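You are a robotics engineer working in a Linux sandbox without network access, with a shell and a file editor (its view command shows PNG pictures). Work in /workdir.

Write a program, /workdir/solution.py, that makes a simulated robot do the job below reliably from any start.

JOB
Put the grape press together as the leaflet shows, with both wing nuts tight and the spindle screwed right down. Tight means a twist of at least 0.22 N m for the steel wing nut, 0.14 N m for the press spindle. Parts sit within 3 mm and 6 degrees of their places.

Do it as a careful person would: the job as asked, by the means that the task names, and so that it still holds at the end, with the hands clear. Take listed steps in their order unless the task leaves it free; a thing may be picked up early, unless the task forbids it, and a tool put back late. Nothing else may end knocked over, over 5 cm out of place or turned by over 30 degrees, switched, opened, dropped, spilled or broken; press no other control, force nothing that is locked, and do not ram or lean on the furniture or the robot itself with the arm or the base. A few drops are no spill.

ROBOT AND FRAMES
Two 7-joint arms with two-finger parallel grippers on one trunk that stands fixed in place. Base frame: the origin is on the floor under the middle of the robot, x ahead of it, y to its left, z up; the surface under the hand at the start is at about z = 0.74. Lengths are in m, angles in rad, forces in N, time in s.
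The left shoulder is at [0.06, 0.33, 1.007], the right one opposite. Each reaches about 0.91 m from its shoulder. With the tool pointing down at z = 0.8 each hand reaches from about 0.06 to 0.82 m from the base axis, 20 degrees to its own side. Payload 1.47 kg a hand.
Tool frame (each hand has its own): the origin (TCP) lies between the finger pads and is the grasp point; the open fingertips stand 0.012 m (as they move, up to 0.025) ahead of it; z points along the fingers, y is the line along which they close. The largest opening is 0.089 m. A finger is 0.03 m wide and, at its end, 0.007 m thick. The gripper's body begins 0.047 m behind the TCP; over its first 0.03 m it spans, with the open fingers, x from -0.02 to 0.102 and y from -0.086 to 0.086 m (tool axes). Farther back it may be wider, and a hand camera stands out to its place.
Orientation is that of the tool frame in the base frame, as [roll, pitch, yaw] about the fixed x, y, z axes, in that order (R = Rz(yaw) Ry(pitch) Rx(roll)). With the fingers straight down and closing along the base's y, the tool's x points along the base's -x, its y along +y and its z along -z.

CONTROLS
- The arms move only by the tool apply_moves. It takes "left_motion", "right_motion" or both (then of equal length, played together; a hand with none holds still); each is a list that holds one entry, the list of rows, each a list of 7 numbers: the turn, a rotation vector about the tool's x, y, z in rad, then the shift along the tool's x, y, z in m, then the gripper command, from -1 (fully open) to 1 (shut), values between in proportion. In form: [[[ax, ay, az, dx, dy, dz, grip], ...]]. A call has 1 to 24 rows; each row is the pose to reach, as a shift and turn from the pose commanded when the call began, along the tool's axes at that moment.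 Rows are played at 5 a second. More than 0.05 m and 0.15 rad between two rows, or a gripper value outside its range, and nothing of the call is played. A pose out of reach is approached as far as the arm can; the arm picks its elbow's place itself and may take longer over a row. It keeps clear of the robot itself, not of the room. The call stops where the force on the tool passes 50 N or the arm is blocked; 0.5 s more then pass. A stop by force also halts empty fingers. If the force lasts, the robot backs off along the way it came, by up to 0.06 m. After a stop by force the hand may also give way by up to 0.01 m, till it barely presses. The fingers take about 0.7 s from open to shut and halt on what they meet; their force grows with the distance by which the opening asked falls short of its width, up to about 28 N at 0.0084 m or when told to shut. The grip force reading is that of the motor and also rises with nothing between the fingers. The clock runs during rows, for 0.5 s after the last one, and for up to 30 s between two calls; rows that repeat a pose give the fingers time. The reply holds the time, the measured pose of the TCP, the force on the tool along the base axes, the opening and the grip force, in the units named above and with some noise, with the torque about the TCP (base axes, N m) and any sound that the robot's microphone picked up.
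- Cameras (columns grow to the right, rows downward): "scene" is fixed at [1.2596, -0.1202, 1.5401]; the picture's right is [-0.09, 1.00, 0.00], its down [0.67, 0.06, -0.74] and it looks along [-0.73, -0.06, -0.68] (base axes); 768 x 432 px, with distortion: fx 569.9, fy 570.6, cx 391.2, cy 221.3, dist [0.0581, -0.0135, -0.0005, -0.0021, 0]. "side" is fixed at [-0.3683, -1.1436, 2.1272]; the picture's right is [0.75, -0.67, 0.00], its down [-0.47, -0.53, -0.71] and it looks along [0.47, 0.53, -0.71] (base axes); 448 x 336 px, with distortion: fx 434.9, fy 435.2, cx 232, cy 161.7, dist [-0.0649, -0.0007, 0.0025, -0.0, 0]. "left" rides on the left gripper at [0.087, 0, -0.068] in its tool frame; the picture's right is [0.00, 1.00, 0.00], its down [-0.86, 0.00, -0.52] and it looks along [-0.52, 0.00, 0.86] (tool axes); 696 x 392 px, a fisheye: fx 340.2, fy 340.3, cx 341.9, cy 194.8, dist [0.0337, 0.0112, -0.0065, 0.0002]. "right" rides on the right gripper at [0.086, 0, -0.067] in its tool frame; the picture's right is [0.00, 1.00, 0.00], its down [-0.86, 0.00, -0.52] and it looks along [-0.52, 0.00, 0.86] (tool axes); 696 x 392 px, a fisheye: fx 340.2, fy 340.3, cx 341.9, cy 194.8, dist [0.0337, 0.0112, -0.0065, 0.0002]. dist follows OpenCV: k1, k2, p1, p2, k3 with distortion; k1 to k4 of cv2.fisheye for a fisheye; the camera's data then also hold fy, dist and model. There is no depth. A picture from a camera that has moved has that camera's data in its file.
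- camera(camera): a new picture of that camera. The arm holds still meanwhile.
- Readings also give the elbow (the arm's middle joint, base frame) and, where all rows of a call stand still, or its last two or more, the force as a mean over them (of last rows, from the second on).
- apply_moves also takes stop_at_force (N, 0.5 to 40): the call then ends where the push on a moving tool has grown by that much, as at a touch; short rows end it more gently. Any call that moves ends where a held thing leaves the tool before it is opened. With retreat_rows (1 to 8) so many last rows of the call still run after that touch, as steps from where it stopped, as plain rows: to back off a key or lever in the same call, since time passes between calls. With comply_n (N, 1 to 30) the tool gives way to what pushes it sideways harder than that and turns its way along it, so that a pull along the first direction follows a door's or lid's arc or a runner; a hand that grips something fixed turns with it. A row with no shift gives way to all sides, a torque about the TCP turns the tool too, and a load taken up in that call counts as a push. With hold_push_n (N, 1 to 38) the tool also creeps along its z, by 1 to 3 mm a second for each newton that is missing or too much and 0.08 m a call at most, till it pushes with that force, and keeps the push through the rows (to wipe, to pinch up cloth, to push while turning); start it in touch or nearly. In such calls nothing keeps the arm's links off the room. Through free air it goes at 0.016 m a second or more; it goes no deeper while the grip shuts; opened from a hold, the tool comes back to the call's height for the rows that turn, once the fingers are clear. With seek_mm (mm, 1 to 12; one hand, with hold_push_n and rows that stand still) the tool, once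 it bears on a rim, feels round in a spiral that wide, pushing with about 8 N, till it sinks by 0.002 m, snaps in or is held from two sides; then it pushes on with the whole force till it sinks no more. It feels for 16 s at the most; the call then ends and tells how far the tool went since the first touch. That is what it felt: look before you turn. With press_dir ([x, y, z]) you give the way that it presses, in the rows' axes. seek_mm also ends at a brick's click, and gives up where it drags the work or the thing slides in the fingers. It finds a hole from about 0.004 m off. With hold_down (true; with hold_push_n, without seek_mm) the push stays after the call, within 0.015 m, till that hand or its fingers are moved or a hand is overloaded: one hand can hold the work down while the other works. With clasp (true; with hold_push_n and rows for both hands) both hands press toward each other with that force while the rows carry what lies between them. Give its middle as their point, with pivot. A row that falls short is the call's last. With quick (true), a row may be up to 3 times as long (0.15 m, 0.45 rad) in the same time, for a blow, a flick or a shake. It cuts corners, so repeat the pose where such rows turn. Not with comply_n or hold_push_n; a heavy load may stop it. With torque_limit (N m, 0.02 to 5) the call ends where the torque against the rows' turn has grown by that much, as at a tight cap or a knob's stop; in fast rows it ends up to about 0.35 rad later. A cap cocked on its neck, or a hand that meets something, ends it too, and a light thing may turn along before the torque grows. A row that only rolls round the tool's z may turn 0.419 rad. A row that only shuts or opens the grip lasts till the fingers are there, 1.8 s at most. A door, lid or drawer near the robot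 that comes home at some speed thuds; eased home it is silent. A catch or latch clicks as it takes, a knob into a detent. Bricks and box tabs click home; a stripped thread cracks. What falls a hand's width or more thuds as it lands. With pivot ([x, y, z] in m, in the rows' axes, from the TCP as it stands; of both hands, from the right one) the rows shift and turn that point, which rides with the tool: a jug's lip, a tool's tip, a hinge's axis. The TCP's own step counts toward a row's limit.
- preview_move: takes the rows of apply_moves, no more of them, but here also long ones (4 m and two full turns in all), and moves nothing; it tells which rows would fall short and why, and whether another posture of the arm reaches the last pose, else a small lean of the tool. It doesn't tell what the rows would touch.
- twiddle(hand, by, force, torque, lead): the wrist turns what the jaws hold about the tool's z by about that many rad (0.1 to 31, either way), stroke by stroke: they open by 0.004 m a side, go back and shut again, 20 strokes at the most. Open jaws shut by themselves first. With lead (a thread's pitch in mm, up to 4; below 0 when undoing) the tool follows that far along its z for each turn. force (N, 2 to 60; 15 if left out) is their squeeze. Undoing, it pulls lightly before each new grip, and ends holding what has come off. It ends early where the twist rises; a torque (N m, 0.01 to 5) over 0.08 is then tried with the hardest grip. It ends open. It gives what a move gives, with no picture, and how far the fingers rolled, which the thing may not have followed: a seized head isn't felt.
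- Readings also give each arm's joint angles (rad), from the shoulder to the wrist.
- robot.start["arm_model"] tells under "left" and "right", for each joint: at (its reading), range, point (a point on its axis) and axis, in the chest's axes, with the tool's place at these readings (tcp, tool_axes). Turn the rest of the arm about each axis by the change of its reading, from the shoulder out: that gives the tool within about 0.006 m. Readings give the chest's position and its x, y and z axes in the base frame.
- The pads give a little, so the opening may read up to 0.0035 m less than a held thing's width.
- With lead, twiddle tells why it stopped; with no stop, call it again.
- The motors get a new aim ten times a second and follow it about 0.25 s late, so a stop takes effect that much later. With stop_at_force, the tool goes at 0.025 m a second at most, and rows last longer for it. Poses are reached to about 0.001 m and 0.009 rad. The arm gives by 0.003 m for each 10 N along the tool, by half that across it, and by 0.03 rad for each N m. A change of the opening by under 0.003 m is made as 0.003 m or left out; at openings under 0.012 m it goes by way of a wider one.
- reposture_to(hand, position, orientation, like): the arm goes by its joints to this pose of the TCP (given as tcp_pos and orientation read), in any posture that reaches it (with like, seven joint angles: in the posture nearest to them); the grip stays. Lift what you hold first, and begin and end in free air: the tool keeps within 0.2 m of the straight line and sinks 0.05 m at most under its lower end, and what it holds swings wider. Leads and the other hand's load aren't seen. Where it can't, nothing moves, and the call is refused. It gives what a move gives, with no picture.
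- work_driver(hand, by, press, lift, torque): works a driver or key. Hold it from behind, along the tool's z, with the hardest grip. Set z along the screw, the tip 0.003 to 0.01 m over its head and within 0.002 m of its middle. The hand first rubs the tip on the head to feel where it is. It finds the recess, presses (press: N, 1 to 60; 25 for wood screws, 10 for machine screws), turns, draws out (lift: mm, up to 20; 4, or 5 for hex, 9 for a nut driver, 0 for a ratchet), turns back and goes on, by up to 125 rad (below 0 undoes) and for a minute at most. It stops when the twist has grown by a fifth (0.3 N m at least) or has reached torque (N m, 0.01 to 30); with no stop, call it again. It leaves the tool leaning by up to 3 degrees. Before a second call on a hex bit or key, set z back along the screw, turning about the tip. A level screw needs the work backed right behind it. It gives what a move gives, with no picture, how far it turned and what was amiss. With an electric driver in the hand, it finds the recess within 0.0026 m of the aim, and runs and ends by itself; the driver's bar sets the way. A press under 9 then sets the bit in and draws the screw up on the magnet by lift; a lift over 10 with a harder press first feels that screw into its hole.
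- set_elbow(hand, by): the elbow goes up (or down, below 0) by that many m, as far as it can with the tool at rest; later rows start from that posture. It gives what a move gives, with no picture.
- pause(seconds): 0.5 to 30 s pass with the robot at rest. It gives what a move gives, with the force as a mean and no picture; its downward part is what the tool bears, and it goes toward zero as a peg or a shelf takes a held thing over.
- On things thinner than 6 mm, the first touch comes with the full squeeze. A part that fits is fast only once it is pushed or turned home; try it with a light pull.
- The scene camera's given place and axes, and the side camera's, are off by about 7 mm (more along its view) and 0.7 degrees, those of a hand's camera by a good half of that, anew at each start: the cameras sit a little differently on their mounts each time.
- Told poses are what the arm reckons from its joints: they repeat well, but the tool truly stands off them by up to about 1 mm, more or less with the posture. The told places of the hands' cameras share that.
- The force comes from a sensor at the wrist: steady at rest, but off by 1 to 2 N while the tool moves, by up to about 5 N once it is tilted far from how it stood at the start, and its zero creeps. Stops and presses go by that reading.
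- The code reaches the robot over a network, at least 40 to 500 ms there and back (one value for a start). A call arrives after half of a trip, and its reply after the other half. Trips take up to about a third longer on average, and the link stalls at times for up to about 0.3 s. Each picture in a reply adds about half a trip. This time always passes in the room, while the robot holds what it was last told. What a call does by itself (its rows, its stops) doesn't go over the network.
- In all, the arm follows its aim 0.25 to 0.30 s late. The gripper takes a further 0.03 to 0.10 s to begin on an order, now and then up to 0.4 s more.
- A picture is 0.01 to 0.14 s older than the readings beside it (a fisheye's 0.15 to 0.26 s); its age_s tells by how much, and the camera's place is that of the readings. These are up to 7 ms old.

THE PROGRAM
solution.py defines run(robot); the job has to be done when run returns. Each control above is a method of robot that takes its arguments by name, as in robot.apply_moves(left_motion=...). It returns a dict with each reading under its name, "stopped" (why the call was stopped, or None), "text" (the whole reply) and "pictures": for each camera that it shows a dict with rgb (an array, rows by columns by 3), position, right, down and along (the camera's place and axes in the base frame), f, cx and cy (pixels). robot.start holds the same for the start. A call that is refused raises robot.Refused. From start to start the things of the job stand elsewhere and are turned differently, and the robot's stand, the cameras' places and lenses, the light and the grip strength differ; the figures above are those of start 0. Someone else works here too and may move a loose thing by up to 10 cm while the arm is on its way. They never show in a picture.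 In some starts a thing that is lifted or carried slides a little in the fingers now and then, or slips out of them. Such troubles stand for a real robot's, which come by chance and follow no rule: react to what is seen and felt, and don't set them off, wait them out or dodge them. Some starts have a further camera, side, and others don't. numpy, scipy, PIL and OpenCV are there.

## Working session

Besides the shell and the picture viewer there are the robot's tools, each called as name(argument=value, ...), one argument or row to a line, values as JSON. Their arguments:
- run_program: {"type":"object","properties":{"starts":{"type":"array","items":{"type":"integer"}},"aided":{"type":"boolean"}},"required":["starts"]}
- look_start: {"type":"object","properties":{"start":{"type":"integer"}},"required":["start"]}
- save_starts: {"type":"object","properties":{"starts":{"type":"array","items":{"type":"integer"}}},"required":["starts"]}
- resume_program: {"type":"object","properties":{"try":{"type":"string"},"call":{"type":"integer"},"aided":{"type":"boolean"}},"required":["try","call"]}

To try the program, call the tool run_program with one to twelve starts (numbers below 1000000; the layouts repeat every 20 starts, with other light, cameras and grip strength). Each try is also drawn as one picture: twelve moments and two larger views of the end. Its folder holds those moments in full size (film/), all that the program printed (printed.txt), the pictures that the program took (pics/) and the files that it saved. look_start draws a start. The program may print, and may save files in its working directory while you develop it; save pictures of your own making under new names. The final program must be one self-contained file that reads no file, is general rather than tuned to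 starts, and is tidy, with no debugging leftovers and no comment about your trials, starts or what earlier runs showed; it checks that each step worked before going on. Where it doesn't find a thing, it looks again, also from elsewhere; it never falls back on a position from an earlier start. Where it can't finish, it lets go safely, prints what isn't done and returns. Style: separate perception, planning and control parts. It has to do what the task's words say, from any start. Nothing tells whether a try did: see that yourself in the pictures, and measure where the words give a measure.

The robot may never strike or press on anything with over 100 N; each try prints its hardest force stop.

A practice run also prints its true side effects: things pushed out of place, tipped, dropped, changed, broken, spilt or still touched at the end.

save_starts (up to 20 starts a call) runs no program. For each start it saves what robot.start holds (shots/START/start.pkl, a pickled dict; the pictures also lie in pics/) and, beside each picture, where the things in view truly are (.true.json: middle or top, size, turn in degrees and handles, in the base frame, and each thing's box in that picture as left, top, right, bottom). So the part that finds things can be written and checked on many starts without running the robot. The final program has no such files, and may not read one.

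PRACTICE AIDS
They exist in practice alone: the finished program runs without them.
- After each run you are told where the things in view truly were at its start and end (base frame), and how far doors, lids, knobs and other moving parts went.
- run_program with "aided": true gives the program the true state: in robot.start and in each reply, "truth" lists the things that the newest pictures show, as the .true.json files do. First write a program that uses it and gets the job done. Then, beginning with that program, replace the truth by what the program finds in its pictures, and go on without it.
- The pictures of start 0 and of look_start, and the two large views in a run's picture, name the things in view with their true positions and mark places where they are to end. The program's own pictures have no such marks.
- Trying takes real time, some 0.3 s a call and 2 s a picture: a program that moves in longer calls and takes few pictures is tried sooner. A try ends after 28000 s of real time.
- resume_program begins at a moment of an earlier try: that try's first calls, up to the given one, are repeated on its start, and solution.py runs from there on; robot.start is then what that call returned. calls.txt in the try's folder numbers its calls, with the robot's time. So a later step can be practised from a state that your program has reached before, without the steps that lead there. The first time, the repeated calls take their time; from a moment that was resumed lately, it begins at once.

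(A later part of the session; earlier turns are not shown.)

```bash
cd /workdir; grep -n -m1 -A42 "take yoke" runs/029_start121/notes.txt | cut -c1-165; cat drops.py; python3 drops.py runs/031*
```

```text
263:  take yoke right grip 0 cost 0.2 rating 0.75 moved [0.29  0.042 0.   ] t 1298.1 j3 0.4 call 500
264-    pinch gap 0.0000 width 0.0339 [-0.8   0.67  0.79]
265-DROP yoke at [ 0.474 -0.02   0.768] call 504
266-TROUBLE the yoke slipped out of the fingers call 505
267-  located yoke 0.66 [ 0.474 -0.021  0.74 ] up [0. 0. 1.] was [ 0.474 -0.02   0.768] t 1327.3
268-  take yoke right grip 0 cost 0.2 rating 0.74 moved [0.058 0.372 0.   ] t 1333.1 j3 0.3 call 516
269-    pinch gap 0.0004 width 0.0346 [-0.09  0.35  0.63]
270-    in hand 0.88 [ 0.203  0.008 -0.694] [-0.    -0.015  0.006]
271-    base 0.81 [ 0.193 -0.105  0.242]
272-  [522] apply_moves stopped in row 11 (right hand): the force on the tool changed by as mu 
273-    lowered gap 0.0224 [-0.6  0.8 -3.6]
274-  [523] apply_moves  {'the right tool went since the first touch': [-0.0029, 0.001, -0.0002]}
275-  [524] apply_moves stopped in row 4 (right hand): the force on the tool changed by as muc 
276-    sought gap 0.0220 [-0.1 -1.9 -3.8]
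277-  [526] apply_moves stopped in row 4 (right hand): the held thing left the tool; the comma 
278-TROUBLE the yoke slipped out of the fingers call 526
279-  carrier base 0.41 [-0.97  -0.488 -0.   ]
280-  located yoke 0.57 [ 0.67  -0.101  0.9  ] up [ 0.168 -0.043  0.985] was [ 0.674 -0.098  0.942] t 1388.0
281-    seated? 0.26 [0.571 0.957 2.292] [-0.001  0.009  0.011]
282-  take yoke right grip 0 cost 0.3 rating 0.66 moved [ 0.256  0.35  -0.   ] t 1421.7 j3 0.3 call 537
283-    pinch gap -0.0001 width 0.0346 [0.29 0.54 0.41]
284-  [541] apply_moves stopped in row 1 (right hand): the held thing left the tool; the comma 
285-TROUBLE the yoke slipped out of the fingers call 541
286-  carrier base 0.43 [-0.022 -0.149 -0.   ]
287-  located yoke 0.58 [ 0.671 -0.101  0.9  ] up [ 0.166 -0.03   0.986] was [ 0.671 -0.101  0.942] t 1449.1
288-    seated? 0.27 [0.204 0.619 3.6  ] [ 0.005 -0.001  0.009]
289-  take yoke right grip 0 cost 0.3 rating 0.68 moved [ 0.303  0.309 -0.   ] t 1482.8 j3 0.3 call 552
290-    pinch gap -0.0006 width 0.0346 [-0.33  0.47 -0.01]
291-  [556] apply_moves stopped in row 2 (right hand): the held thing left the tool; the comma 
292-TROUBLE the yoke slipped out of the fingers call 556
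293-  carrier base 0.43 [-0.401 -0.148 -0.   ]
294-  located yoke 0.59 [ 0.67  -0.101  0.9  ] up [ 0.165 -0.031  0.986] was [ 0.671 -0.1    0.953] t 1510.1
295-    seated? 0.27 [0.674 0.786 4.138] [ 0.003 -0.003  0.009]
296-  take yoke right grip 0 cost 0.3 rating 0.69 moved [ 0.231  0.343 -0.   ] t 1543.8 j3 0.3 call 567
297-    pinch gap -0.0005 width 0.0346 [-1.28  0.84  0.1 ]
298-  [571] apply_moves stopped in row 3 (right hand): the held thing left the tool; the comma 
299-TROUBLE the yoke slipped out of the fingers call 571
300-  carrier base 0.40 [-0.264 -0.378 -0.   ]
301-  located yoke 0.58 [ 0.668 -0.101  0.9  ] up [ 0.165 -0.04   0.986] was [ 0.672 -0.1    0.953] t 1572.1
302-    seated? 0.23 [-0.159 -0.444  4.87 ] [-0.012 -0.014 -0.004]
303-  take yoke right grip 0 cost 0.3 rating 0.68 moved [ 0.178  0.114 -0.   ] t 1605.8 j3 0.3 call 582
304-    pinch gap 0.0003 width 0.0346 [-0.81  0.77 -0.18]
305-  [586] apply_moves stopped in row 1 (right hand): the held thing left the tool; the comma 
import sys,re
for run in sys.argv[1:]:
    print('==',run); L=open(run+'/notes.txt').read().split('\n'); on=False; line=''
    for i,l in enumerate(L):
        l=re.sub(r' +',' ',l).replace('[ ','[').replace(' ]',']')
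        if 'slipped' in l:
            if on: print(line,'...again')
            on=True; line=('*' if L[i-1].startswith('DROP') else 'REAL ')+l.split()[2]+' c'+l.split()[-1]; continue
        if l.startswith('GAVE') : print(line if on else '','>>',l); on=False
        if not on: continue
        if ' located' in l:
            m=re.match(r' located [a-z ]+ ([\d.]+) (\[.*?\]) up (\[.*?\]) was (\[.*?\])',l); s=' L%s%s^%s'%(m[1],m[2],[round(float(x),1) for x in m[3][1:-1].split()])+('<-'+m[4] if ' L' not in line else '')
            line+=s if line.count(' L')<3 else ' L'
        elif ' take' in l: line+=' T'+re.search(r'(left|right) grip (\w+)',l)[1][0]+re.search(r'grip (\w+)',l)[1]
        elif 'shove' in l: line+=' shove'
        elif 'stock' in l: line+=' stock'+re.search(r'[\d.]+ \[.*?\]',l)[0]
        elif 'TROUBLE' in l: line+=' !'+''.join(w[0] for w in l.split()[1:-2])
        elif 'seated?' in l and 'lowered' in ''.join(L[i-4:i]) and 'TROUBLE' not in L[i+1]: print(line,'OK'); on=False
    if on: print(line,'END')
== runs/031_start43
*stave c93 L0.71[0.446 -0.129 0.745]^[-0.0, 1.0, 0.0]<-[0.484 -0.052 0.92] Tr0 OK
*collar c362 L0.63[0.334 -0.502 0.74]^[-0.0, 0.0, 1.0]<-[0.333 -0.501 0.783] Tr0 ...again
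*collar c378 L0.69[0.356 -0.477 0.74]^[0.0, -0.0, 1.0]<-[0.406 -0.428 0.85] Tr0 OK
*wing c435 L0.53[0.544 -0.354 0.74]^[0.0, 0.0, 1.0]<-[0.542 -0.307 0.934] Tr3 ...again
*wing c451 L0.52[0.545 -0.355 0.74]^[-0.0, 0.0, 1.0]<-[0.545 -0.353 0.768] Tr3 Tr0 OK
== runs/031_start45
*plate c65 L0.60[0.858 0.232 0.742]^[-0.0, 0.0, 1.0]<-[0.857 0.233 0.768] Tl3 ...again
*plate c80 L0.59[0.858 0.231 0.742]^[-0.0, 0.0, 1.0]<-[0.857 0.231 0.77] Tl3 OK
*stave c190 L0.65[0.567 -0.281 0.752]^[1.0, 0.0, -0.0]<-[0.556 -0.226 0.868] Tr0 OK
*hoop c313 L0.70[0.66 0.206 0.74]^[-0.0, -0.0, 1.0]<-[0.66 0.208 0.768] Tl0 ...again
*hoop c329 L0.47[0.637 0.032 0.802]^[0.0, 0.9, 0.5]<-[0.632 -0.012 0.935] TrFalse !tfdnghoth L0.44[0.648 0.044 0.8]^[-0.0, 0.8, 0.5] Tl0 OK
*collar c386 L0.71[0.8 -0.459 0.74]^[0.0, 0.0, 1.0]<-[0.801 -0.456 0.768] Tr1 ...again
*collar c401 L0.69[0.8 -0.458 0.74]^[0.0, 0.0, 1.0]<-[0.799 -0.459 0.767] Tr1 OK
REAL wing c465 L0.19[0.537 0.229 0.746]^[0.5, 0.2, 0.8]<-[0.622 0.229 0.874] Tr21 Tl4 Tl0 OK
*wing c703 L0.53[0.686 0.162 0.749]^[0.3, -1.0, 0.0]<-[0.704 0.173 0.777] Tl21 Tr4 Tr0 OK
== runs/031_start48
*stave c143 L0.64[0.41 0.038 0.761]^[0.0, 1.0, 0.0]<-[0.427 -0.011 0.888] Tr2 OK
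*stave c173 L0.65[0.463 -0.192 0.79]^[0.0, -0.9, 0.3]<-[0.453 -0.143 0.896] Tr1 OK
 >> GAVE UP the stave could not be fitted call 314
*collar c349 L0.67[0.678 -0.41 0.74]^[-0.0, -0.0, 1.0]<-[0.678 -0.41 0.768] Tr0 ...again
*collar c364 L0.67[0.678 -0.41 0.74]^[-0.0, -0.0, 1.0]<-[0.677 -0.41 0.768] Tr0 OK
== runs/031_start52
*plate c66 L0.47[0.511 -0.11 0.818]^[0.0, 0.8, -0.6]<-[0.524 -0.023 0.892] TrFalse L0.66[0.531 0.398 0.74]^[-0.0, -0.0, 1.0] Tl0 ...again
*plate c105 L0.66[0.531 0.398 0.74]^[0.0, -0.0, 1.0]<-[0.53 0.398 0.768] Tl0 OK
*stave c217 L0.54[0.36 -0.306 0.754]^[-0.0, 0.0, 1.0]<-[0.361 -0.305 0.782] Tr0 OK
*stave c256 L0.70[0.4 0.011 0.752]^[1.0, -0.0, -0.0]<-[0.486 0.027 0.899] Tr1 OK
== runs/031_start56
*stave c150 L0.66[0.423 0.105 0.746]^[0.2, 0.9, 0.4]<-[0.521 0.02 0.889] Tr1 OK
*hoop c254 L0.60[0.767 0.211 0.74]^[-0.0, 0.0, 1.0]<-[0.77 0.211 0.768] Tl0 OK
*wing c351 L0.46[0.65 0.291 0.741]^[-0.0, -0.0, 1.0]<-[0.651 0.291 0.768] Tl0 OK
*wing c498 L0.42[0.405 -0.242 0.749]^[-0.3, -1.0, -0.0]<-[0.422 -0.255 0.778] Tl18 Tr4 Tr0 OK
*spindle c681 L0.41[0.467 -0.258 0.75]^[0.0, 1.0, 0.0]<-[0.461 -0.249 0.778] Tl0 OK
== runs/031_start58
*plate c66 L0.54[0.607 0.287 0.755]^[0.1, 0.3, 1.0]<-[0.636 0.298 0.866] Tl0 OK
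*stave c148 L0.38[0.426 0.169 0.759]^[0.3, 0.9, 0.4]<-[0.535 0.25 0.866] L0.39[0.525 0.267 0.74]^[0.0, -0.0, 1.0] Tl2 !tsdngiip L0.52[0.56 0.41 0.74]^[0.0, -0.0, 1.0] Tl2 OK
*stave c235 L0.48[0.588 0.039 0.8]^[1.0, -0.0, -0.0]<-[0.598 -0.033 0.877] Tr1 OK
 >> GAVE UP the stave could not be fitted call 345
*collar c379 L0.64[0.665 -0.237 0.74]^[0.0, -0.0, 1.0]<-[0.645 -0.172 0.916] Tr0 ...again
*collar c396 L0.19[0.572 -0.187 0.762]^[0.2, 0.5, 0.9]<-[0.624 -0.106 0.934] L0.62[0.63 -0.276 0.751]^[0.0, 1.0, 0.0] Tr10 Tr6 Tr1 OK
REAL spindle c782 L0.47[0.556 -0.377 0.75]^[-0.0, 1.0, -0.0]<-[0.548 -0.374 0.778] Tr2 ...again
*spindle c797 L0.46[0.552 -0.411 0.748]^[0.2, -1.0, 0.0]<-[0.555 -0.377 0.778] Tr2 L0.44[0.485 -0.057 0.75]^[0.0, 1.0, -0.0] Tl0 OK
```

```bash
cd /workdir; ls; wc -l src/*; cat build.py
```

```text
ba.py
build.py
dev.py
devtail.py
drops.py
dry.py
e1.py
e2.py
e3.py
e4.py
e5.py
e6.py
e7.py
e8.py
explore_lib.py
fake.py
fault.py
jt.py
last.sh
lib.py
pics
r6.py
runs
s0.py
shots
skip.py
solution.py
src
start0
stats.py
t1.py
t10.py
t11.py
t12.py
t13.py
t14.py
t15.py
t16.py
t17.py
t18.py
t19.py
t2.py
t20.py
t21.py
t22.py
t23.py
t24.py
t25.py
t26.py
t27.py
t28.py
t29.py
t3.py
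t30.py
t31.py
t32.py
t33.py
t34.py
t35.py
t36.py
t37.py
t38.py
t39.py
t4.py
t40.py
t41.py
t42.py
t43.py
t44.py
t45.py
t46.py
t47.py
t48.py
t49.py
t5.py
t50.py
t51.py
t52.py
t53.py
t54.py
t55.py
t56.py
t57.py
t58.py
t59.py
t6.py
t60.py
t61.py
t62.py
t63.py
t7.py
t8.py
t9.py
v
    12 src/p0_head.py
   231 src/p1_geometry.py
   318 src/p2_models.py
   150 src/p3a_views.py
   173 src/p3b_search.py
   100 src/p3c_scene.py
   276 src/p3d_finder.py
    93 src/p4a_kinematics.py
   379 src/p4b_planner.py
    78 src/p5a_arm.py
   294 src/p5b_handling.py
   192 src/p6_job.py
  2296 total
"""build.py: final; build.py dev [run:call] [files...]: dev build"""
import glob,sys,pickle,re
s=''.join(open(f).read() for f in sorted(glob.glob('src/p*.py')))
args=sys.argv[1:]
if args:
    args.pop(0); s+=open('devtail.py').read()
    if args and ':' in args[0]:
        run,call=args.pop(0).split(':'); f=open(glob.glob(f'runs/{run}*/states.pkl')[0],'rb'); st=[]
        while True:
            try: st.append(pickle.load(f))
            except EOFError: break
        print('states at',[x['call'] for x in st]); x=st[-1] if call=='' else [x for x in st if x['call']==int(call)][-1]
        print('resume at call',x['call']); s+='STATE = %r\n'%x
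    s+='\n'+''.join(open(f).read() for f in args)
else:
    s=s.replace('restore(job) if STATE else job.survey()','job.survey()')
    s=''.join(l for l in s.splitlines(True) if not re.match(r'\s*(note\(|(if not troubled: )?snapshot\(|robot = Logged)',l))
open('solution.py','w').write(s); print(len(s.splitlines()),'lines')
```

```bash
cd /workdir; cat src/p6_job.py
```

```text
# ======================================================================================================================
# The job
# ======================================================================================================================

ATTEMPTS = 30               # moves and recoveries that one part may take
SWEEP_OFFSETS = np.array([(0, 0, 0), (0.1, 0.1, 0), (-0.1, -0.1, 0)])


class Job:
    """Finds the parts and fits them, step by step."""

    def __init__(self, robot):
        self.scene, self.steps = Scene(), leaflet_steps()
        self.troubles = Trouble, robot.Refused, ArithmeticError, LookupError, ValueError, cv2.error
        self.hands = Hands([Arm(robot, side) for side in ("left", "right")], self.scene)
        self.planner = self.hands.planner
        self.thing, self.offsets = None, itertools.cycle(SWEEP_OFFSETS)

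    def survey(self):
        """Finds all things, looking again from elsewhere for those that do not show, and sets the cameras' mounts."""
        scene, hands, views, missing = self.scene, self.hands, [], INVENTORY
        hands.make_ready()
        for offset in SWEEP_OFFSETS:
            sweep = hands.sweep(offset)
            views = views[-len(sweep):] + sweep
            if scene.of(BASE) or find_base(scene, views):
                missing = take_stock(scene, views, missing)
            if not missing:
                break
        if not scene.of(BASE):
            raise Trouble("the base is not to be seen")
        for arm in hands.arms[::-1]:
            views += hands.look_around(scene.base.frame[:3, 3] + Z * POCKET_MOUTH, arm)
        calibrate_each(scene, views)
        note("base", scene.base.frame[:3, 3], "%.4f" % yaw_of(scene.base.frame), [arm.mount.error for arm in hands.arms], "t", hands.arm.reply["time"])

    def assemble(self):
        for step in self.steps:
            while not all(seat.done for seat in step):
                self.fill(self.planner.hardest([seat for seat in step if not seat.done]))

    def fill(self, seat):
        """Works on a seat till its part sits there, and is tight if it has a thread."""
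        troubled = False
        for _ in range(ATTEMPTS):
            try:
                if troubled:
                    troubled = self.recover(seat)
                elif seat.thing:
                    self.screw(seat)
                else:
                    self.advance(seat)
            except self.troubles as trouble:
                note("TROUBLE", trouble, "call", self.hands.arm.robot.n, "" if isinstance(trouble, Trouble) else __import__("traceback").format_exc())
                print("Trouble:", trouble)
                troubled = True
            if not troubled: snapshot(self)
            if seat.done:
                return
        raise Trouble("the %s could not be fitted" % seat.kind.name)

    def advance(self, seat):
        """Makes the next move that brings a part to the seat."""
        hands, things = self.hands, self.scene.loose(seat.kind)
        if not things:
            return self.search(seat)
        move = self.planner.next_move(things, seat)
        doubtful = [thing for thing in ([move.thing] if move else things) if not thing.seen_close and (seat.thread or not move)]
        if doubtful:
            self.thing = doubtful[0]
            return self.locate(seat)
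        if not move:
            return self.loosen(seat, things)
        self.thing = move.thing
        hands.take(move)
        if not move.final:
            return hands.set_down(move.goal)
        seat.started = seat.tight = False
        hands.insert(move.goal, seat)
        self.check_seated(seat)

    def loosen(self, seat, things):
        """Brings one of some parts into the open, where none of the usual grips can take them to the seat."""
        self.thing, takers = things[0], [arm for arm, _ in self.planner.arrivals(things, seat)]
        if not takers:
            raise Trouble("no hand gets to the place of the " + seat.kind.name)
        move = self.planner.pluck(things, takers) or self.planner.drag(things)
        if not move:
            self.planner.spent.clear()
            raise Trouble("no grip reaches the " + seat.kind.name)
        self.thing = move.thing
        (self.hands.drag if isinstance(move, Drag) else self.hands.pluck)(move)
        self.locate(seat)

    def check_seated(self, seat):
        if not self.see_seated(seat, [self.hands.look()], LIKELY):
            raise Trouble("the %s is not seen in its place" % seat.kind.name)

    def see_seated(self, seat, views, enough):
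        """Enters the part as fitted if the views show it in the seat, or on its thread. Tells whether they do."""
        thing, place, thread = self.thing, self.scene.base.frame @ seat.place, seat.thread
        highest = thread.travel + 0.003 if thread else seat.drop + seat.mouth + 0.005
        rating, frame = Finder(self.scene.without(thing), views).on_axis(seat.kind, place, -0.002, highest, bool(thread))
        offset = inverse(place) @ frame
        note("    seated? %.2f" % rating, 1000 * offset[:3, 3], rotation_vector(offset))
        thing.fitted = rating > enough and seat.holds(offset, highest if thread else 0.0)
        if thing.fitted and thread:
            if not seat.thing:
                seat.reckon(offset[2, 3])
            thing.frame = place @ shift(z=seat.height) @ turn(Z, yaw_of(offset))
            seat.done = seat.tight and (seat.height < 0.003 or seat.holds(offset))
        elif thing.fitted:
            thing.frame, seat.done = place, True
        seat.thing = thing if thing.fitted else None
        return thing.fitted

    def screw(self, seat):
        """Screws down the part that stands on the seat's thread, and sees that it is down."""
        hands, self.thing = self.hands, seat.thing
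        for _ in range(3):
            before = seat.thing.frame
            hands.travel(hands.over(hands.wind_back(seat), HOVER))
            self.check_seated(seat)
            if seat.kind.distance(before, seat.thing.frame) < 0.003:
                break
        hands.screw(seat, hands.wind_back(seat))
        hands.move([hands.over(hands.arm.aim, rise) for rise in (CLEAR, HOVER, HOVER, HOVER)])
        self.check_seated(seat)
        if not seat.done:
            raise Trouble("the %s is not yet down and tight" % seat.kind.name)

    def recover(self, seat):
        """Frees the hand, and finds the part that it worked on anew."""
        self.hands.free()
        if self.thing in self.scene.loose(seat.kind) or self.thing is seat.thing is not None:
            self.locate(seat)

    def locate(self, seat, again=True):
        """Finds the part at hand from close by; if it is not near where it was, it is lost and will be searched for."""
        scene, thing, place = self.scene, self.thing, self.scene.base.frame @ seat.place
        at_seat = apart(pose(thing.middle), place) < 0.05 + seat.kind.radius
        target = np.r_[thing.middle[:2], place[2, 3] if at_seat else TABLE + 0.02]
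        views = self.hands.look_around(target)
        scene.things.remove(thing)
        follow_carriers(scene, views, target, scene.of(BASE) + scene.of(RACK))
        rating, frame = find_near(scene, views, thing)
        note("  located", thing.kind.name, "%.2f" % rating, frame[:3, 3], "up", frame[2, :3], "was", thing.frame[:3, 3], "t", self.hands.arm.reply["time"])
        scene.things.append(thing)
        thing.frame, thing.fitted, thing.seen_close, seat.thing = frame, False, True, None
        if at_seat and self.see_seated(seat, views, max(rating - 0.08, LIKELY)):
            return
        if again and FAINT < rating < SURE and apart(pose(thing.middle), pose(target)) > 0.07:
            self.locate(seat, False)
        elif rating < LIKELY:
            scene.things.remove(thing)
            self.thing = None

    def search(self, seat):
        """Looks over the whole table for a part that is lost, from elsewhere each time."""
        for frame in find_lost(self.scene, self.hands.sweep(next(self.offsets)), seat.kind):
            self.thing = Thing(seat.kind, frame)
            self.scene.things.append(self.thing)
            self.locate(seat)
            if self.thing:
                return
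        raise Trouble("the %s is not to be seen" % seat.kind.name)

    def finish(self):
        """Puts down what is held, takes the hands away and tells what is not done."""
        hands = self.hands
        for action in (hands.free, hands.park):
            try:
                action()
            except self.troubles as trouble:
                print("Trouble:", trouble)
        left = [seat.kind.name for step in self.steps for seat in step if not seat.done]
        print("Not done: " + ", ".join("%d x %s" % (left.count(name), name) for name in dict.fromkeys(left)) if left
              else "The press is put together.")


def run(robot):
    robot = Logged(robot)
    job = Job(robot)
    try:
        restore(job) if STATE else job.survey()
        snapshot(job)
        job.assemble()
    except job.troubles as trouble:
        print("Giving up:", trouble)
    job.finish()
```

```bash
cd /workdir; cat src/p4b_planner.py
```

```text
# ======================================================================================================================
# Planning: grips, places to put things down, and ways that keep clear
# ======================================================================================================================

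HOVER = 0.05                # how far the hand stands over a grip before it goes down
REGRIP_COST = 4.0


def lowest(frame, boxes):
    """The height over the table of the lowest corner of boxes that are given in a frame."""
    return float(carry(frame, boxes[:, CORNERS, np.arange(3)])[..., 2].min()) - TABLE


def arched(heights):
    """The lowest profile over the heights that has no dip."""
    heights = np.array(heights)
    for start, end in itertools.combinations(range(len(heights)), 2):
        heights[start:end] = np.maximum(heights[start:end], heights[start] + (heights[end] - heights[start]) * np.arange(end - start) / (end - start))
    return heights


class Obstacles:
    """The surfaces of things, as points."""

    def __init__(self, things):
        points = np.concatenate([carry(thing.frame, thing.kind.skin) for thing in things] + [np.zeros((1, 3))])
        self.points = points[np.argsort(points[:, 2])]

    def above(self, height):
        return self.points[np.searchsorted(self.points[:, 2], height):]

    def room(self, frame, boxes, enough):
        """The least distance, up to enough, from boxes that are given in a frame."""
        points = carry(inverse(frame), self.above(TABLE + lowest(frame, boxes) - enough))
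        points = points[np.all((points > boxes[:, 0].min(0) - enough) & (points < boxes[:, 1].max(0) + enough), 1)]
        for low, high in boxes:
            outside = np.maximum(low - points, points - high)
            outside = outside[outside.max(1) < enough]
            if len(outside):
                enough = min(enough, float(np.min(np.linalg.norm(np.maximum(outside, 0), axis=1) + np.minimum(outside.max(1), 0))))
        return enough

    def clear_of(self, kind, frame):
        return self.room(frame, kind.bounds[None], 0.013) > 0.012

    def lift(self, frame, boxes, margin):
        """How far boxes that are given in a frame have to be raised to pass over everything with a margin."""
        floor = lowest(frame, boxes)
        lift, points = max(margin - floor, 0.0), self.above(TABLE + floor - margin)
        corners = carry(frame, boxes[:, CORNERS, np.arange(3)]).reshape(-1, 3)[:, :2]
        points = points[np.all((points[:, :2] > corners.min(0) - 1.5 * margin) & (points[:, :2] < corners.max(0) + 1.5 * margin), 1)]
        points, up = carry(inverse(frame), points), np.where(np.abs(frame[2, :3]) < 1e-6, 1e-6, frame[2, :3])
        for low, high in boxes if len(points) else ():
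            first, second = (points - low + margin) / up, (points - high - margin) / up
            leave = np.maximum(first, second).min(1)
            lift = leave[leave > np.minimum(first, second).max(1)].max(initial=lift)
        return float(lift)

    def forearm_room(self, joint_points):
        balls = np.linspace(joint_points[5], joint_points[3], 5)
        points = self.above(balls[:, 2].min() - 0.1)
        return float(np.linalg.norm(points[:, None] - balls, axis=2).min(initial=1.0)) - 0.065


class Move:
    """An arm takes a thing by a grip and puts it at goal. turn tells which of the thing's like sides the grip is on."""

    def __init__(self, thing, arm, grip, turn, goal, final, cost):
        self.thing, self.arm, self.grip, self.turn, self.goal, self.final, self.cost = thing, arm, grip, turn, goal, final, cost


class Drag:
    """An arm sets its shut fingers on a thing, with the tool at start, and draws it along by some way."""

    def __init__(self, thing, arm, start, way, cost):
        self.thing, self.arm, self.start, self.way, self.cost = thing, arm, start, way, cost


class Planner:
    """Chooses arms, grips and ways. spent are the tool's poses of failed grips and of detours: they are not repeated for ever."""

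    def __init__(self, arms, scene):
        self.arms, self.scene = arms, scene
        self.spent = []

    def slack(self, point):
        """For each arm, how easily it reaches a point from above."""
        return [arm.kinematics.slack(facing(point, 0)) for arm in self.arms]

    def hardest(self, seats):
        """The seat that is farthest out: it is filled while there is most room around it."""
        return min(seats, key=lambda seat: max(self.slack((self.scene.base.frame @ seat.place)[:3, 3])))

    def tipping(self, tool, pivot):
        """The arm that best reaches a pose, and the least outward tilt about a pivot that it needs for that."""
        arm = self.arms[int(np.argmax(self.slack(tool[:3, 3])))]
        across = np.cross(turned(Z * arm.kinematics.bearing(pivot)) @ X, Z)
        tilts = [pose(pivot, turned(across * angle)) @ pose(-pivot) for angle in np.arange(0, 0.121, 0.01)]
        return arm, next((tilt for tilt in tilts if arm.kinematics.slack(shift(z=0.03) @ tilt @ tool) > 0.008), tilts[-1])

    def goal(self, seat):
        """The pose in which a thing is let go over its seat."""
        frame = self.scene.base.frame @ shift(z=seat.drop) @ seat.place
        return self.tipping(frame @ seat.thread.grip.tool, frame[:3, 3])[1] @ frame if seat.thread else frame

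    def winding(self, frame, grip):
        """The arm and the tool's pose for screwing on a thing, with the wrist wound back; None where it is out of reach."""
        tool = frame @ grip.tool
        arm, tilt = self.tipping(tool, carry(tool, Z * fingertip(grip.width)))
        joints = arm.kinematics.solve(tilt @ tool)
        if joints is None:
            return arm, None
        beyond = arm.kinematics.roll(joints) + 0.65
        return arm, tilt @ tool @ turn(Z, wrap(beyond, math.pi) - beyond)

    def obstacles(self, without=None):
        return Obstacles([thing for thing in self.scene.things if thing is not without])

    @staticmethod
    def posture_cost(kinematics, tool, obstacles):
        """How awkward the pose is for the arm: infinite where it is out of reach."""
        joints = kinematics.solve(tool)
        if joints is None or abs(joints[6]) > 2.55 or abs(joints[4]) > 2.0 or joints[5] < 0.2 or joints[3] > 2.85:
            return math.inf
        if obstacles.forearm_room(kinematics.forward(joints)[1]) < 0.01:
            return math.inf
        return 0.08 * joints[6] ** 2 + 2 * max(abs(joints[6]) - 2.0, 0) + 0.3 * joints[4] ** 2 + 2 * max(0.5 - joints[5], 0)

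    def cost(self, arm, tool, grip, obstacles):
        """What it costs to have the hand at a grip: infinite where it cannot come down there."""
        boxes = grip.boxes
        if tool[2, 2] > -0.5 or lowest(tool, boxes) < 0.0005 or lowest(tool, boxes[8:]) < 0.008:
            return math.inf
        slack = min(arm.kinematics.slack(shift(z=rise) @ tool) for rise in (0, 0.03))
        if slack < 0.004:
            return math.inf
        fingers = obstacles.room(tool, boxes[[0, 1, 4, 5]], 0.008)
        if fingers < 0.0005:
            return math.inf
        hand = obstacles.room(tool, boxes[[2, 3, 6, 7, *range(8, len(boxes))]], 0.02)
        if hand < 0.002 or obstacles.lift(tool, boxes, 0.0002) > 0.001:
            return math.inf
        repeats = sum(np.abs(tool - other)[:3, 3].max() < 0.008 and np.abs(tool - other).max() < 0.2 for other in self.spent)
        if repeats > 1:
            return math.inf
        return (self.posture_cost(arm.kinematics, tool, obstacles) + 2 * max(1 - slack / 0.03, 0) ** 2 + 2 * repeats
                + 2 * (1 - fingers / 0.008) ** 2 + 2 * (1 - hand / 0.02) ** 2)

    def options(self, kind, frame, obstacles, holds, setting_down=False):
        """For each (arm, grip) that can be at a thing in this pose: the least cost, and the thing's turn for it."""
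        found, sides = {}, kind.sides(frame)
        for arm, grip in holds:
            cant = grip.cant if setting_down and frame[2, 2] > 0.9 else np.eye(4)
            cost, index = min((self.cost(arm, frame @ like @ cant @ grip.tool, grip, obstacles), index) for index, like in enumerate(sides))
            if cost < math.inf:
                found[arm, grip] = cost, sides[index]
        return found

    def uncovered(self, things):
        """Those of the things that can be lifted straight up."""
        return [thing for thing in things
                if not any(self.scene.clashes(thing.kind, shift(z=rise) @ thing.frame, thing) for rise in (0.012, 0.024, 0.036))]

    def takes(self, thing):
        """The options for taking up a thing, without those at which the hand would land on the thing itself."""
        options = self.options(thing.kind, thing.frame, self.obstacles(thing), itertools.product(self.arms, thing.kind.grips))
        itself = Obstacles([thing])
        return {(arm, grip): (cost, like) for (arm, grip), (cost, like) in options.items()
                if itself.room(thing.frame @ like @ grip.tool, grip.boxes, 0.002) > -0.002}

    def free_spots(self, kind, obstacles, count=8):
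        """Places on the table with room around them, apart from one another."""
        grid = np.array([point[:2] for point in level_grid(WORKPLACE, 0.02, TABLE)[0] if self.scene.on_ground(point, 0.015)])
        room = cKDTree(obstacles.points[:, :2]).query(grid)[0] - min(kind.radius, 0.06)
        far = np.min([np.linalg.norm(grid - arm.kinematics.shoulder[:2], axis=1) for arm in self.arms], 0)
        merit = np.where(room > 0.015, np.minimum(room, 0.07) - 0.15 * np.abs(far - 0.5), -np.inf)
        spots = []
        while len(spots) < count and merit.max() > -np.inf:
            spots.append(grid[merit.argmax()])
            merit[np.linalg.norm(grid - spots[-1], axis=1) < 0.09] = -np.inf
        return spots

    def rests(self, kind, obstacles):
        """Poses in which a thing may be put down between two grips."""
        frames = []
        for (x, y), rest in itertools.product(self.free_spots(kind, obstacles), kind.rests):
            span = 2 * math.pi / (len(kind.turns) if rest[2, 2] > 0.9 else 1)
            middle = carry(rest, kind.middle)
            frames += [shift(x, y, TABLE) @ turn(Z, yaw) @ shift(-middle[0], -middle[1]) @ rest
                       for yaw in np.arange(0, span - 1e-6, math.pi / 4)]
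        return [frame for frame in frames if obstacles.clear_of(kind, frame)]

    def arrivals(self, things, seat):
        """The options for bringing one of the things into the seat."""
        obstacles = self.obstacles(things[0] if len(things) == 1 else None)
        return self.options(seat.kind, self.goal(seat), obstacles, itertools.product(self.arms, seat.grips))

    def next_move(self, things, seat):
        """The first move on the best way for one of the things to the seat, by way of the table where it has to be; or None."""
        kind, goal = seat.kind, self.goal(seat)
        holds = list(itertools.product(self.arms, kind.grips))
        obstacles = self.obstacles(things[0] if len(things) == 1 else None)
        onward = {hold: (cost, goal @ like, True) for hold, (cost, like) in self.arrivals(things, seat).items()}
        takes = [(thing, self.takes(thing)) for thing in self.uncovered(things)]

        def best():
            moves = [Move(thing, *hold, like, *onward[hold][1:], cost + hold[1].cost + onward[hold][0])
                     for thing, options in takes for hold, (cost, like) in options.items() if hold in onward]
            return min(moves, key=lambda move: move.cost, default=None)

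        if onward and (best() is None or best().cost > 2 * REGRIP_COST):
            stations, newest = self.rests(kind, obstacles), list(onward)
            for last in (False, True):
                wanted = [hold for hold in holds if not last or any(hold in options for _, options in takes)]
                newest = self.lead_back(kind, stations, obstacles, onward, newest, wanted)
        return best()

    def parking_spot(self, arm, kind, grip):
        """A pose on the table in which an arm can put down what it holds by this grip, or None."""
        obstacles = self.obstacles()
        spots = [(cost, frame @ like) for frame in self.rests(kind, obstacles)
                 for cost, like in self.options(kind, frame, obstacles, [(arm, grip)], True).values()]
        return min(spots, key=lambda spot: spot[0], default=(0, None))[1]

    def lead_back(self, kind, stations, obstacles, onward, holds, wanted):
        """Adds to onward the wanted holds that can put the thing down where one of the given holds can take it up."""
        ways = []
        for frame in stations:
            costs = [cost + hold[1].cost + onward[hold][0] for hold, (cost, _) in self.options(kind, frame, obstacles, holds).items()]
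            if costs:
                ways.append((REGRIP_COST + min(costs), frame))
        added = set()
        for rest, frame in sorted(ways, key=lambda way: way[0]):
            hopeful = [hold for hold in wanted if rest + 0.5 < onward.get(hold, (math.inf,))[0]]
            for hold, (cost, like) in self.options(kind, frame, obstacles, hopeful, True).items():
                if cost + rest < onward.get(hold, (math.inf,))[0]:
                    onward[hold] = cost + rest, frame @ like, False
                    added.add(hold)
        return [hold for hold in wanted if hold in added]

    @staticmethod
    def pinches(thing):
        """Grips on whatever part of a thing is uppermost, however it lies. Their cost is that of their slant and their lever."""
        kind, down = thing.kind, -thing.frame[2, :3]
        points = np.concatenate([solid.skin(0.002 + 0.015 * kind.radius) for solid in kind.solids])
        anchors = few(points[np.argsort(points @ down)[:len(points) // 2]], 40)
        anchors = anchors[np.unique(np.round(anchors / (0.008 + 0.2 * kind.radius)), axis=0, return_index=True)[1]]
        for heading, lean, tilt in itertools.product(np.arange(16) * math.pi / 8, (0, -0.4, 0.4, -0.8, 0.8), (0, -0.3, 0.3, -0.6, 0.6)):
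            axes = thing.frame[:3, :3].T @ facing((0, 0, 0), heading, lean)[:3, :3] @ turned(X * tilt)
            everything = points @ axes
            for anchor in anchors @ axes if abs(lean) + abs(tilt) < 1.2 else ():
                wider = everything[np.all(np.abs(everything - anchor)[:, :2] < (0.018, 0.09), 1)]
                near = wider[np.abs(wider[:, 0] - anchor[0]) < 0.015]
                for tip in near[:, 2].min() + np.array([0.004, 0.007, 0.012]):
                    held, deeper = near[near[:, 2] < tip], wider[wider[:, 2] < tip + 0.003]
                    low, high = held[:, 1].min(), held[:, 1].max()
                    faces = held[held[:, 1] < low + 0.001][:, ::2], held[held[:, 1] > high - 0.001][:, ::2]
                    skew = cKDTree(faces[0]).query(faces[1])[0].min()
                    if 0.003 < high - low < 0.075 and skew < 0.3 * (high - low) + 0.001 and np.ptp(deeper[:, 1]) < high - low + 0.002:
                        point = np.array([anchor[0], (low + high) / 2, tip])
                        lever = np.abs(kind.middle @ axes - point)[0] + np.abs(faces[0][:, 0].mean() - point[0])
                        grip = Grip(axes @ point, axes[:, 1], axes[:, 2], high - low, 0.0,
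                                    cost=abs(lean) + 2 * abs(tilt) + 40 * lever + 100 * skew + 0.006 / (tip - near[:, 2].min()))
                        grip.least = 0.5 * grip.width
                        yield grip

    def put_down(self, arm, kind, grip, level, spots, obstacles):
        """The best pose, at the first of the spots that has one, for putting down a thing that is tipped by level; or None."""
        for spot in spots:
            goals = [shift(*spot) @ resting(kind, turned(Z * yaw) @ level) for yaw in np.arange(8) * math.pi / 4]
            costs = [self.cost(arm, goal @ grip.tool, grip, obstacles) if obstacles.clear_of(kind, goal) else math.inf for goal in goals]
            if min(costs) < REGRIP_COST:
                return goals[int(np.argmin(costs))]
        return None

    def pluck(self, things, takers):
        """The best move that picks one of the things up as it lies, and puts it down in the open as nearly at rest as can be; or None.

        takers are the arms that are to go on from there.
        """
        moves = []
        for thing in self.uncovered(things):
            kind, others, itself = thing.kind, self.obstacles(thing), Obstacles([thing])
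            spots, ups, hopeful = self.free_spots(kind, others), kind.ups(), []
            spots.sort(key=lambda spot: max(arm.kinematics.slack(facing((*spot, TABLE + 0.1), 0)) for arm in takers) < 0.05)
            for grip in self.pinches(thing):
                up = ups[np.argmin(ups @ grip.tool[:3, 2])]
                slant = math.acos(np.clip(-up @ grip.tool[:3, 2], -1, 1))
                hopeful.append((grip.cost + 8 * max(slant - 0.8, 0), grip, up, slant))
            for hope, grip, up, slant in sorted(hopeful, key=lambda entry: entry[0]):
                if any(move.cost < hope + 1.5 for move in moves) or len(moves) > 12:
                    break
                cost, arm = min(((self.cost(arm, thing.frame @ grip.tool, grip, others), arm) for arm in self.arms), key=lambda entry: entry[0])
                if cost == math.inf or itself.room(thing.frame @ grip.tool, grip.boxes, 0.002) < 0:
                    continue
                for lack in np.arange(0, slant + 0.15, 0.15):
                    level = Rotation.align_vectors([Z], [turned(unit(np.cross(grip.tool[:3, 2], up)) * lack) @ up])[0].as_matrix()
                    goal = self.put_down(arm, kind, grip, level, spots, others)
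                    if goal is not None:
                        moves.append(Move(thing, arm, grip, np.eye(4), goal, False, grip.cost + cost + 8 * lack))
                        break
        return min(moves, key=lambda move: move.cost, default=None)

    def ways_out(self, thing, others):
        """The level ways along which a thing can slide, each with the room that it has at the end; the roomiest first."""
        kind, ways = thing.kind, []
        touching = max(self.scene.overlap(kind, thing.frame, thing)[0], 0) + 0.001
        for heading, length in itertools.product(np.arange(16) * math.pi / 8, (0.025, 0.05)):
            way = turned(Z * heading) @ X * length
            frames = between(thing.frame, pose(way) @ thing.frame, 0.007)
            if (self.scene.on_ground(thing.middle + way, 0)
                    and all(self.scene.overlap(kind, frame, thing)[0] < touching for frame in frames)):
                ways.append((others.room(frames[-1], kind.bounds[None], 0.05) + 0.1 * length, way))
        return ranked(ways)

    def drag(self, things):
        """The best way to draw one of the things away from its neighbours, or None."""
        drags = []
        for thing in things:
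            others, itself = self.obstacles(thing), Obstacles([thing])
            ways, tops = self.ways_out(thing, others)[:6], itself.above(itself.points[-1, 2] - 0.0015)
            spots = few(tops[np.argsort(np.linalg.norm(tops - thing.middle, axis=1))], 8) if ways else ()
            for arm, spot, heading, lean in itertools.product(self.arms, spots, np.arange(12) * math.pi / 6, (0, -0.4, 0.4, -0.8, 0.8)):
                start = facing(spot, heading, lean) @ shift(-0.012 * np.sign(lean), 0, -fingertip(0))
                start = shift(z=itself.lift(start, FINGERTIPS.boxes, 0.0002)) @ start
                cost = self.cost(arm, start, FINGERTIPS, others) + 2 * abs(lean) + 30 * apart(pose(spot), pose(thing.middle))
                for room, way in ways if cost < math.inf else ():
                    if all(self.cost(arm, pose(way * share) @ start, FINGERTIPS, others) < math.inf for share in (0.5, 1)):
                        drags.append(Drag(thing, arm, start, way, cost - 100 * room))
                        break
        return min(drags, key=lambda drag: drag.cost, default=None)

    @staticmethod
    def hand_parts(arm, load):
        """The boxes of the hand, as it is and as it will be, and of its load; each set with its frame in the tool's."""
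        parts = [(np.eye(4), hand_boxes(opening, fingertip(min(opening, 0.03)))) for opening in {arm.opening, max(arm.opening, arm.asked_opening)}]
        return parts + ([(load.frame, load.kind.bounds[None])] if load else [])

    def viewpoint(self, arm, target, distance, heading, floor, load=None):
        """A pose from which the camera has the target just clear of the fingers, with the hand floor over the table at least."""
        kinematics, obstacles, ahead = arm.kinematics, self.obstacles(), turned(Z * heading) @ X
        upright = facing(ahead * (0.087 - 0.34 * distance) + Z * (0.94 * distance - 0.068), heading)
        across = np.cross(turned(Z * kinematics.bearing(target)) @ X, Z)
        for tilt in np.arange(0, 0.61, 0.05):
            tool = pose(target, turned(across * tilt)) @ upright
            if kinematics.slack(tool) > 0.012:
                break
        for _ in range(4):
            tool = kinematics.drawn_in(tool)
            tool = shift(z=max(max(floor - lowest(tool @ offset, boxes), obstacles.lift(tool @ offset, boxes, 0.03))
                               for offset, boxes in self.hand_parts(arm, load))) @ tool
        return kinematics.drawn_in(tool)

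    def way(self, arm, goal, load=None):
        """Poses that take the hand and its load over whatever stands between it and goal."""
        obstacles, kinematics, parts = self.obstacles(), arm.kinematics, self.hand_parts(arm, load)

        def room(tool):
            return min(obstacles.room(tool @ offset, boxes, 0.012) for offset, boxes in parts)

        track, best = kinematics.swing(arm.aim, goal), None
        wanted = min(room(arm.aim), room(goal)) - 0.002
        for margin, bend in itertools.product((0.022, 0.012, 0.006), (0, 0.7, -0.7)):
            poses = [kinematics.drawn_in(tool, bend) for tool in track]
            for _ in range(5):
                lifts = [max(obstacles.lift(tool @ offset, boxes, margin) for offset, boxes in parts) for tool in poses]
                if max(lifts) < 0.002:
                    break
                heights = arched([tool[2, 3] + lift for tool, lift in zip(poses, lifts)])
                poses = [kinematics.drawn_in(shift(z=height - tool[2, 3]) @ tool, bend) for tool, height in zip(track, heights)]
            ends = between(arm.aim, poses[0], 0.01) + between(poses[-1], goal, 0.01)
            merit = min(min(map(room, ends)) - wanted, 0.004 - max(lifts), min(map(kinematics.slack, poses)))
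            if best is None or merit > best[0]:
                best = merit, [arm.aim, poses[0], *poses[::2], poses[-1], goal]
            if merit >= 0:
                break
        return [tool for start, end in zip(best[1], best[1][1:]) for tool in between(start, end, 0.047, 0.145)]
```

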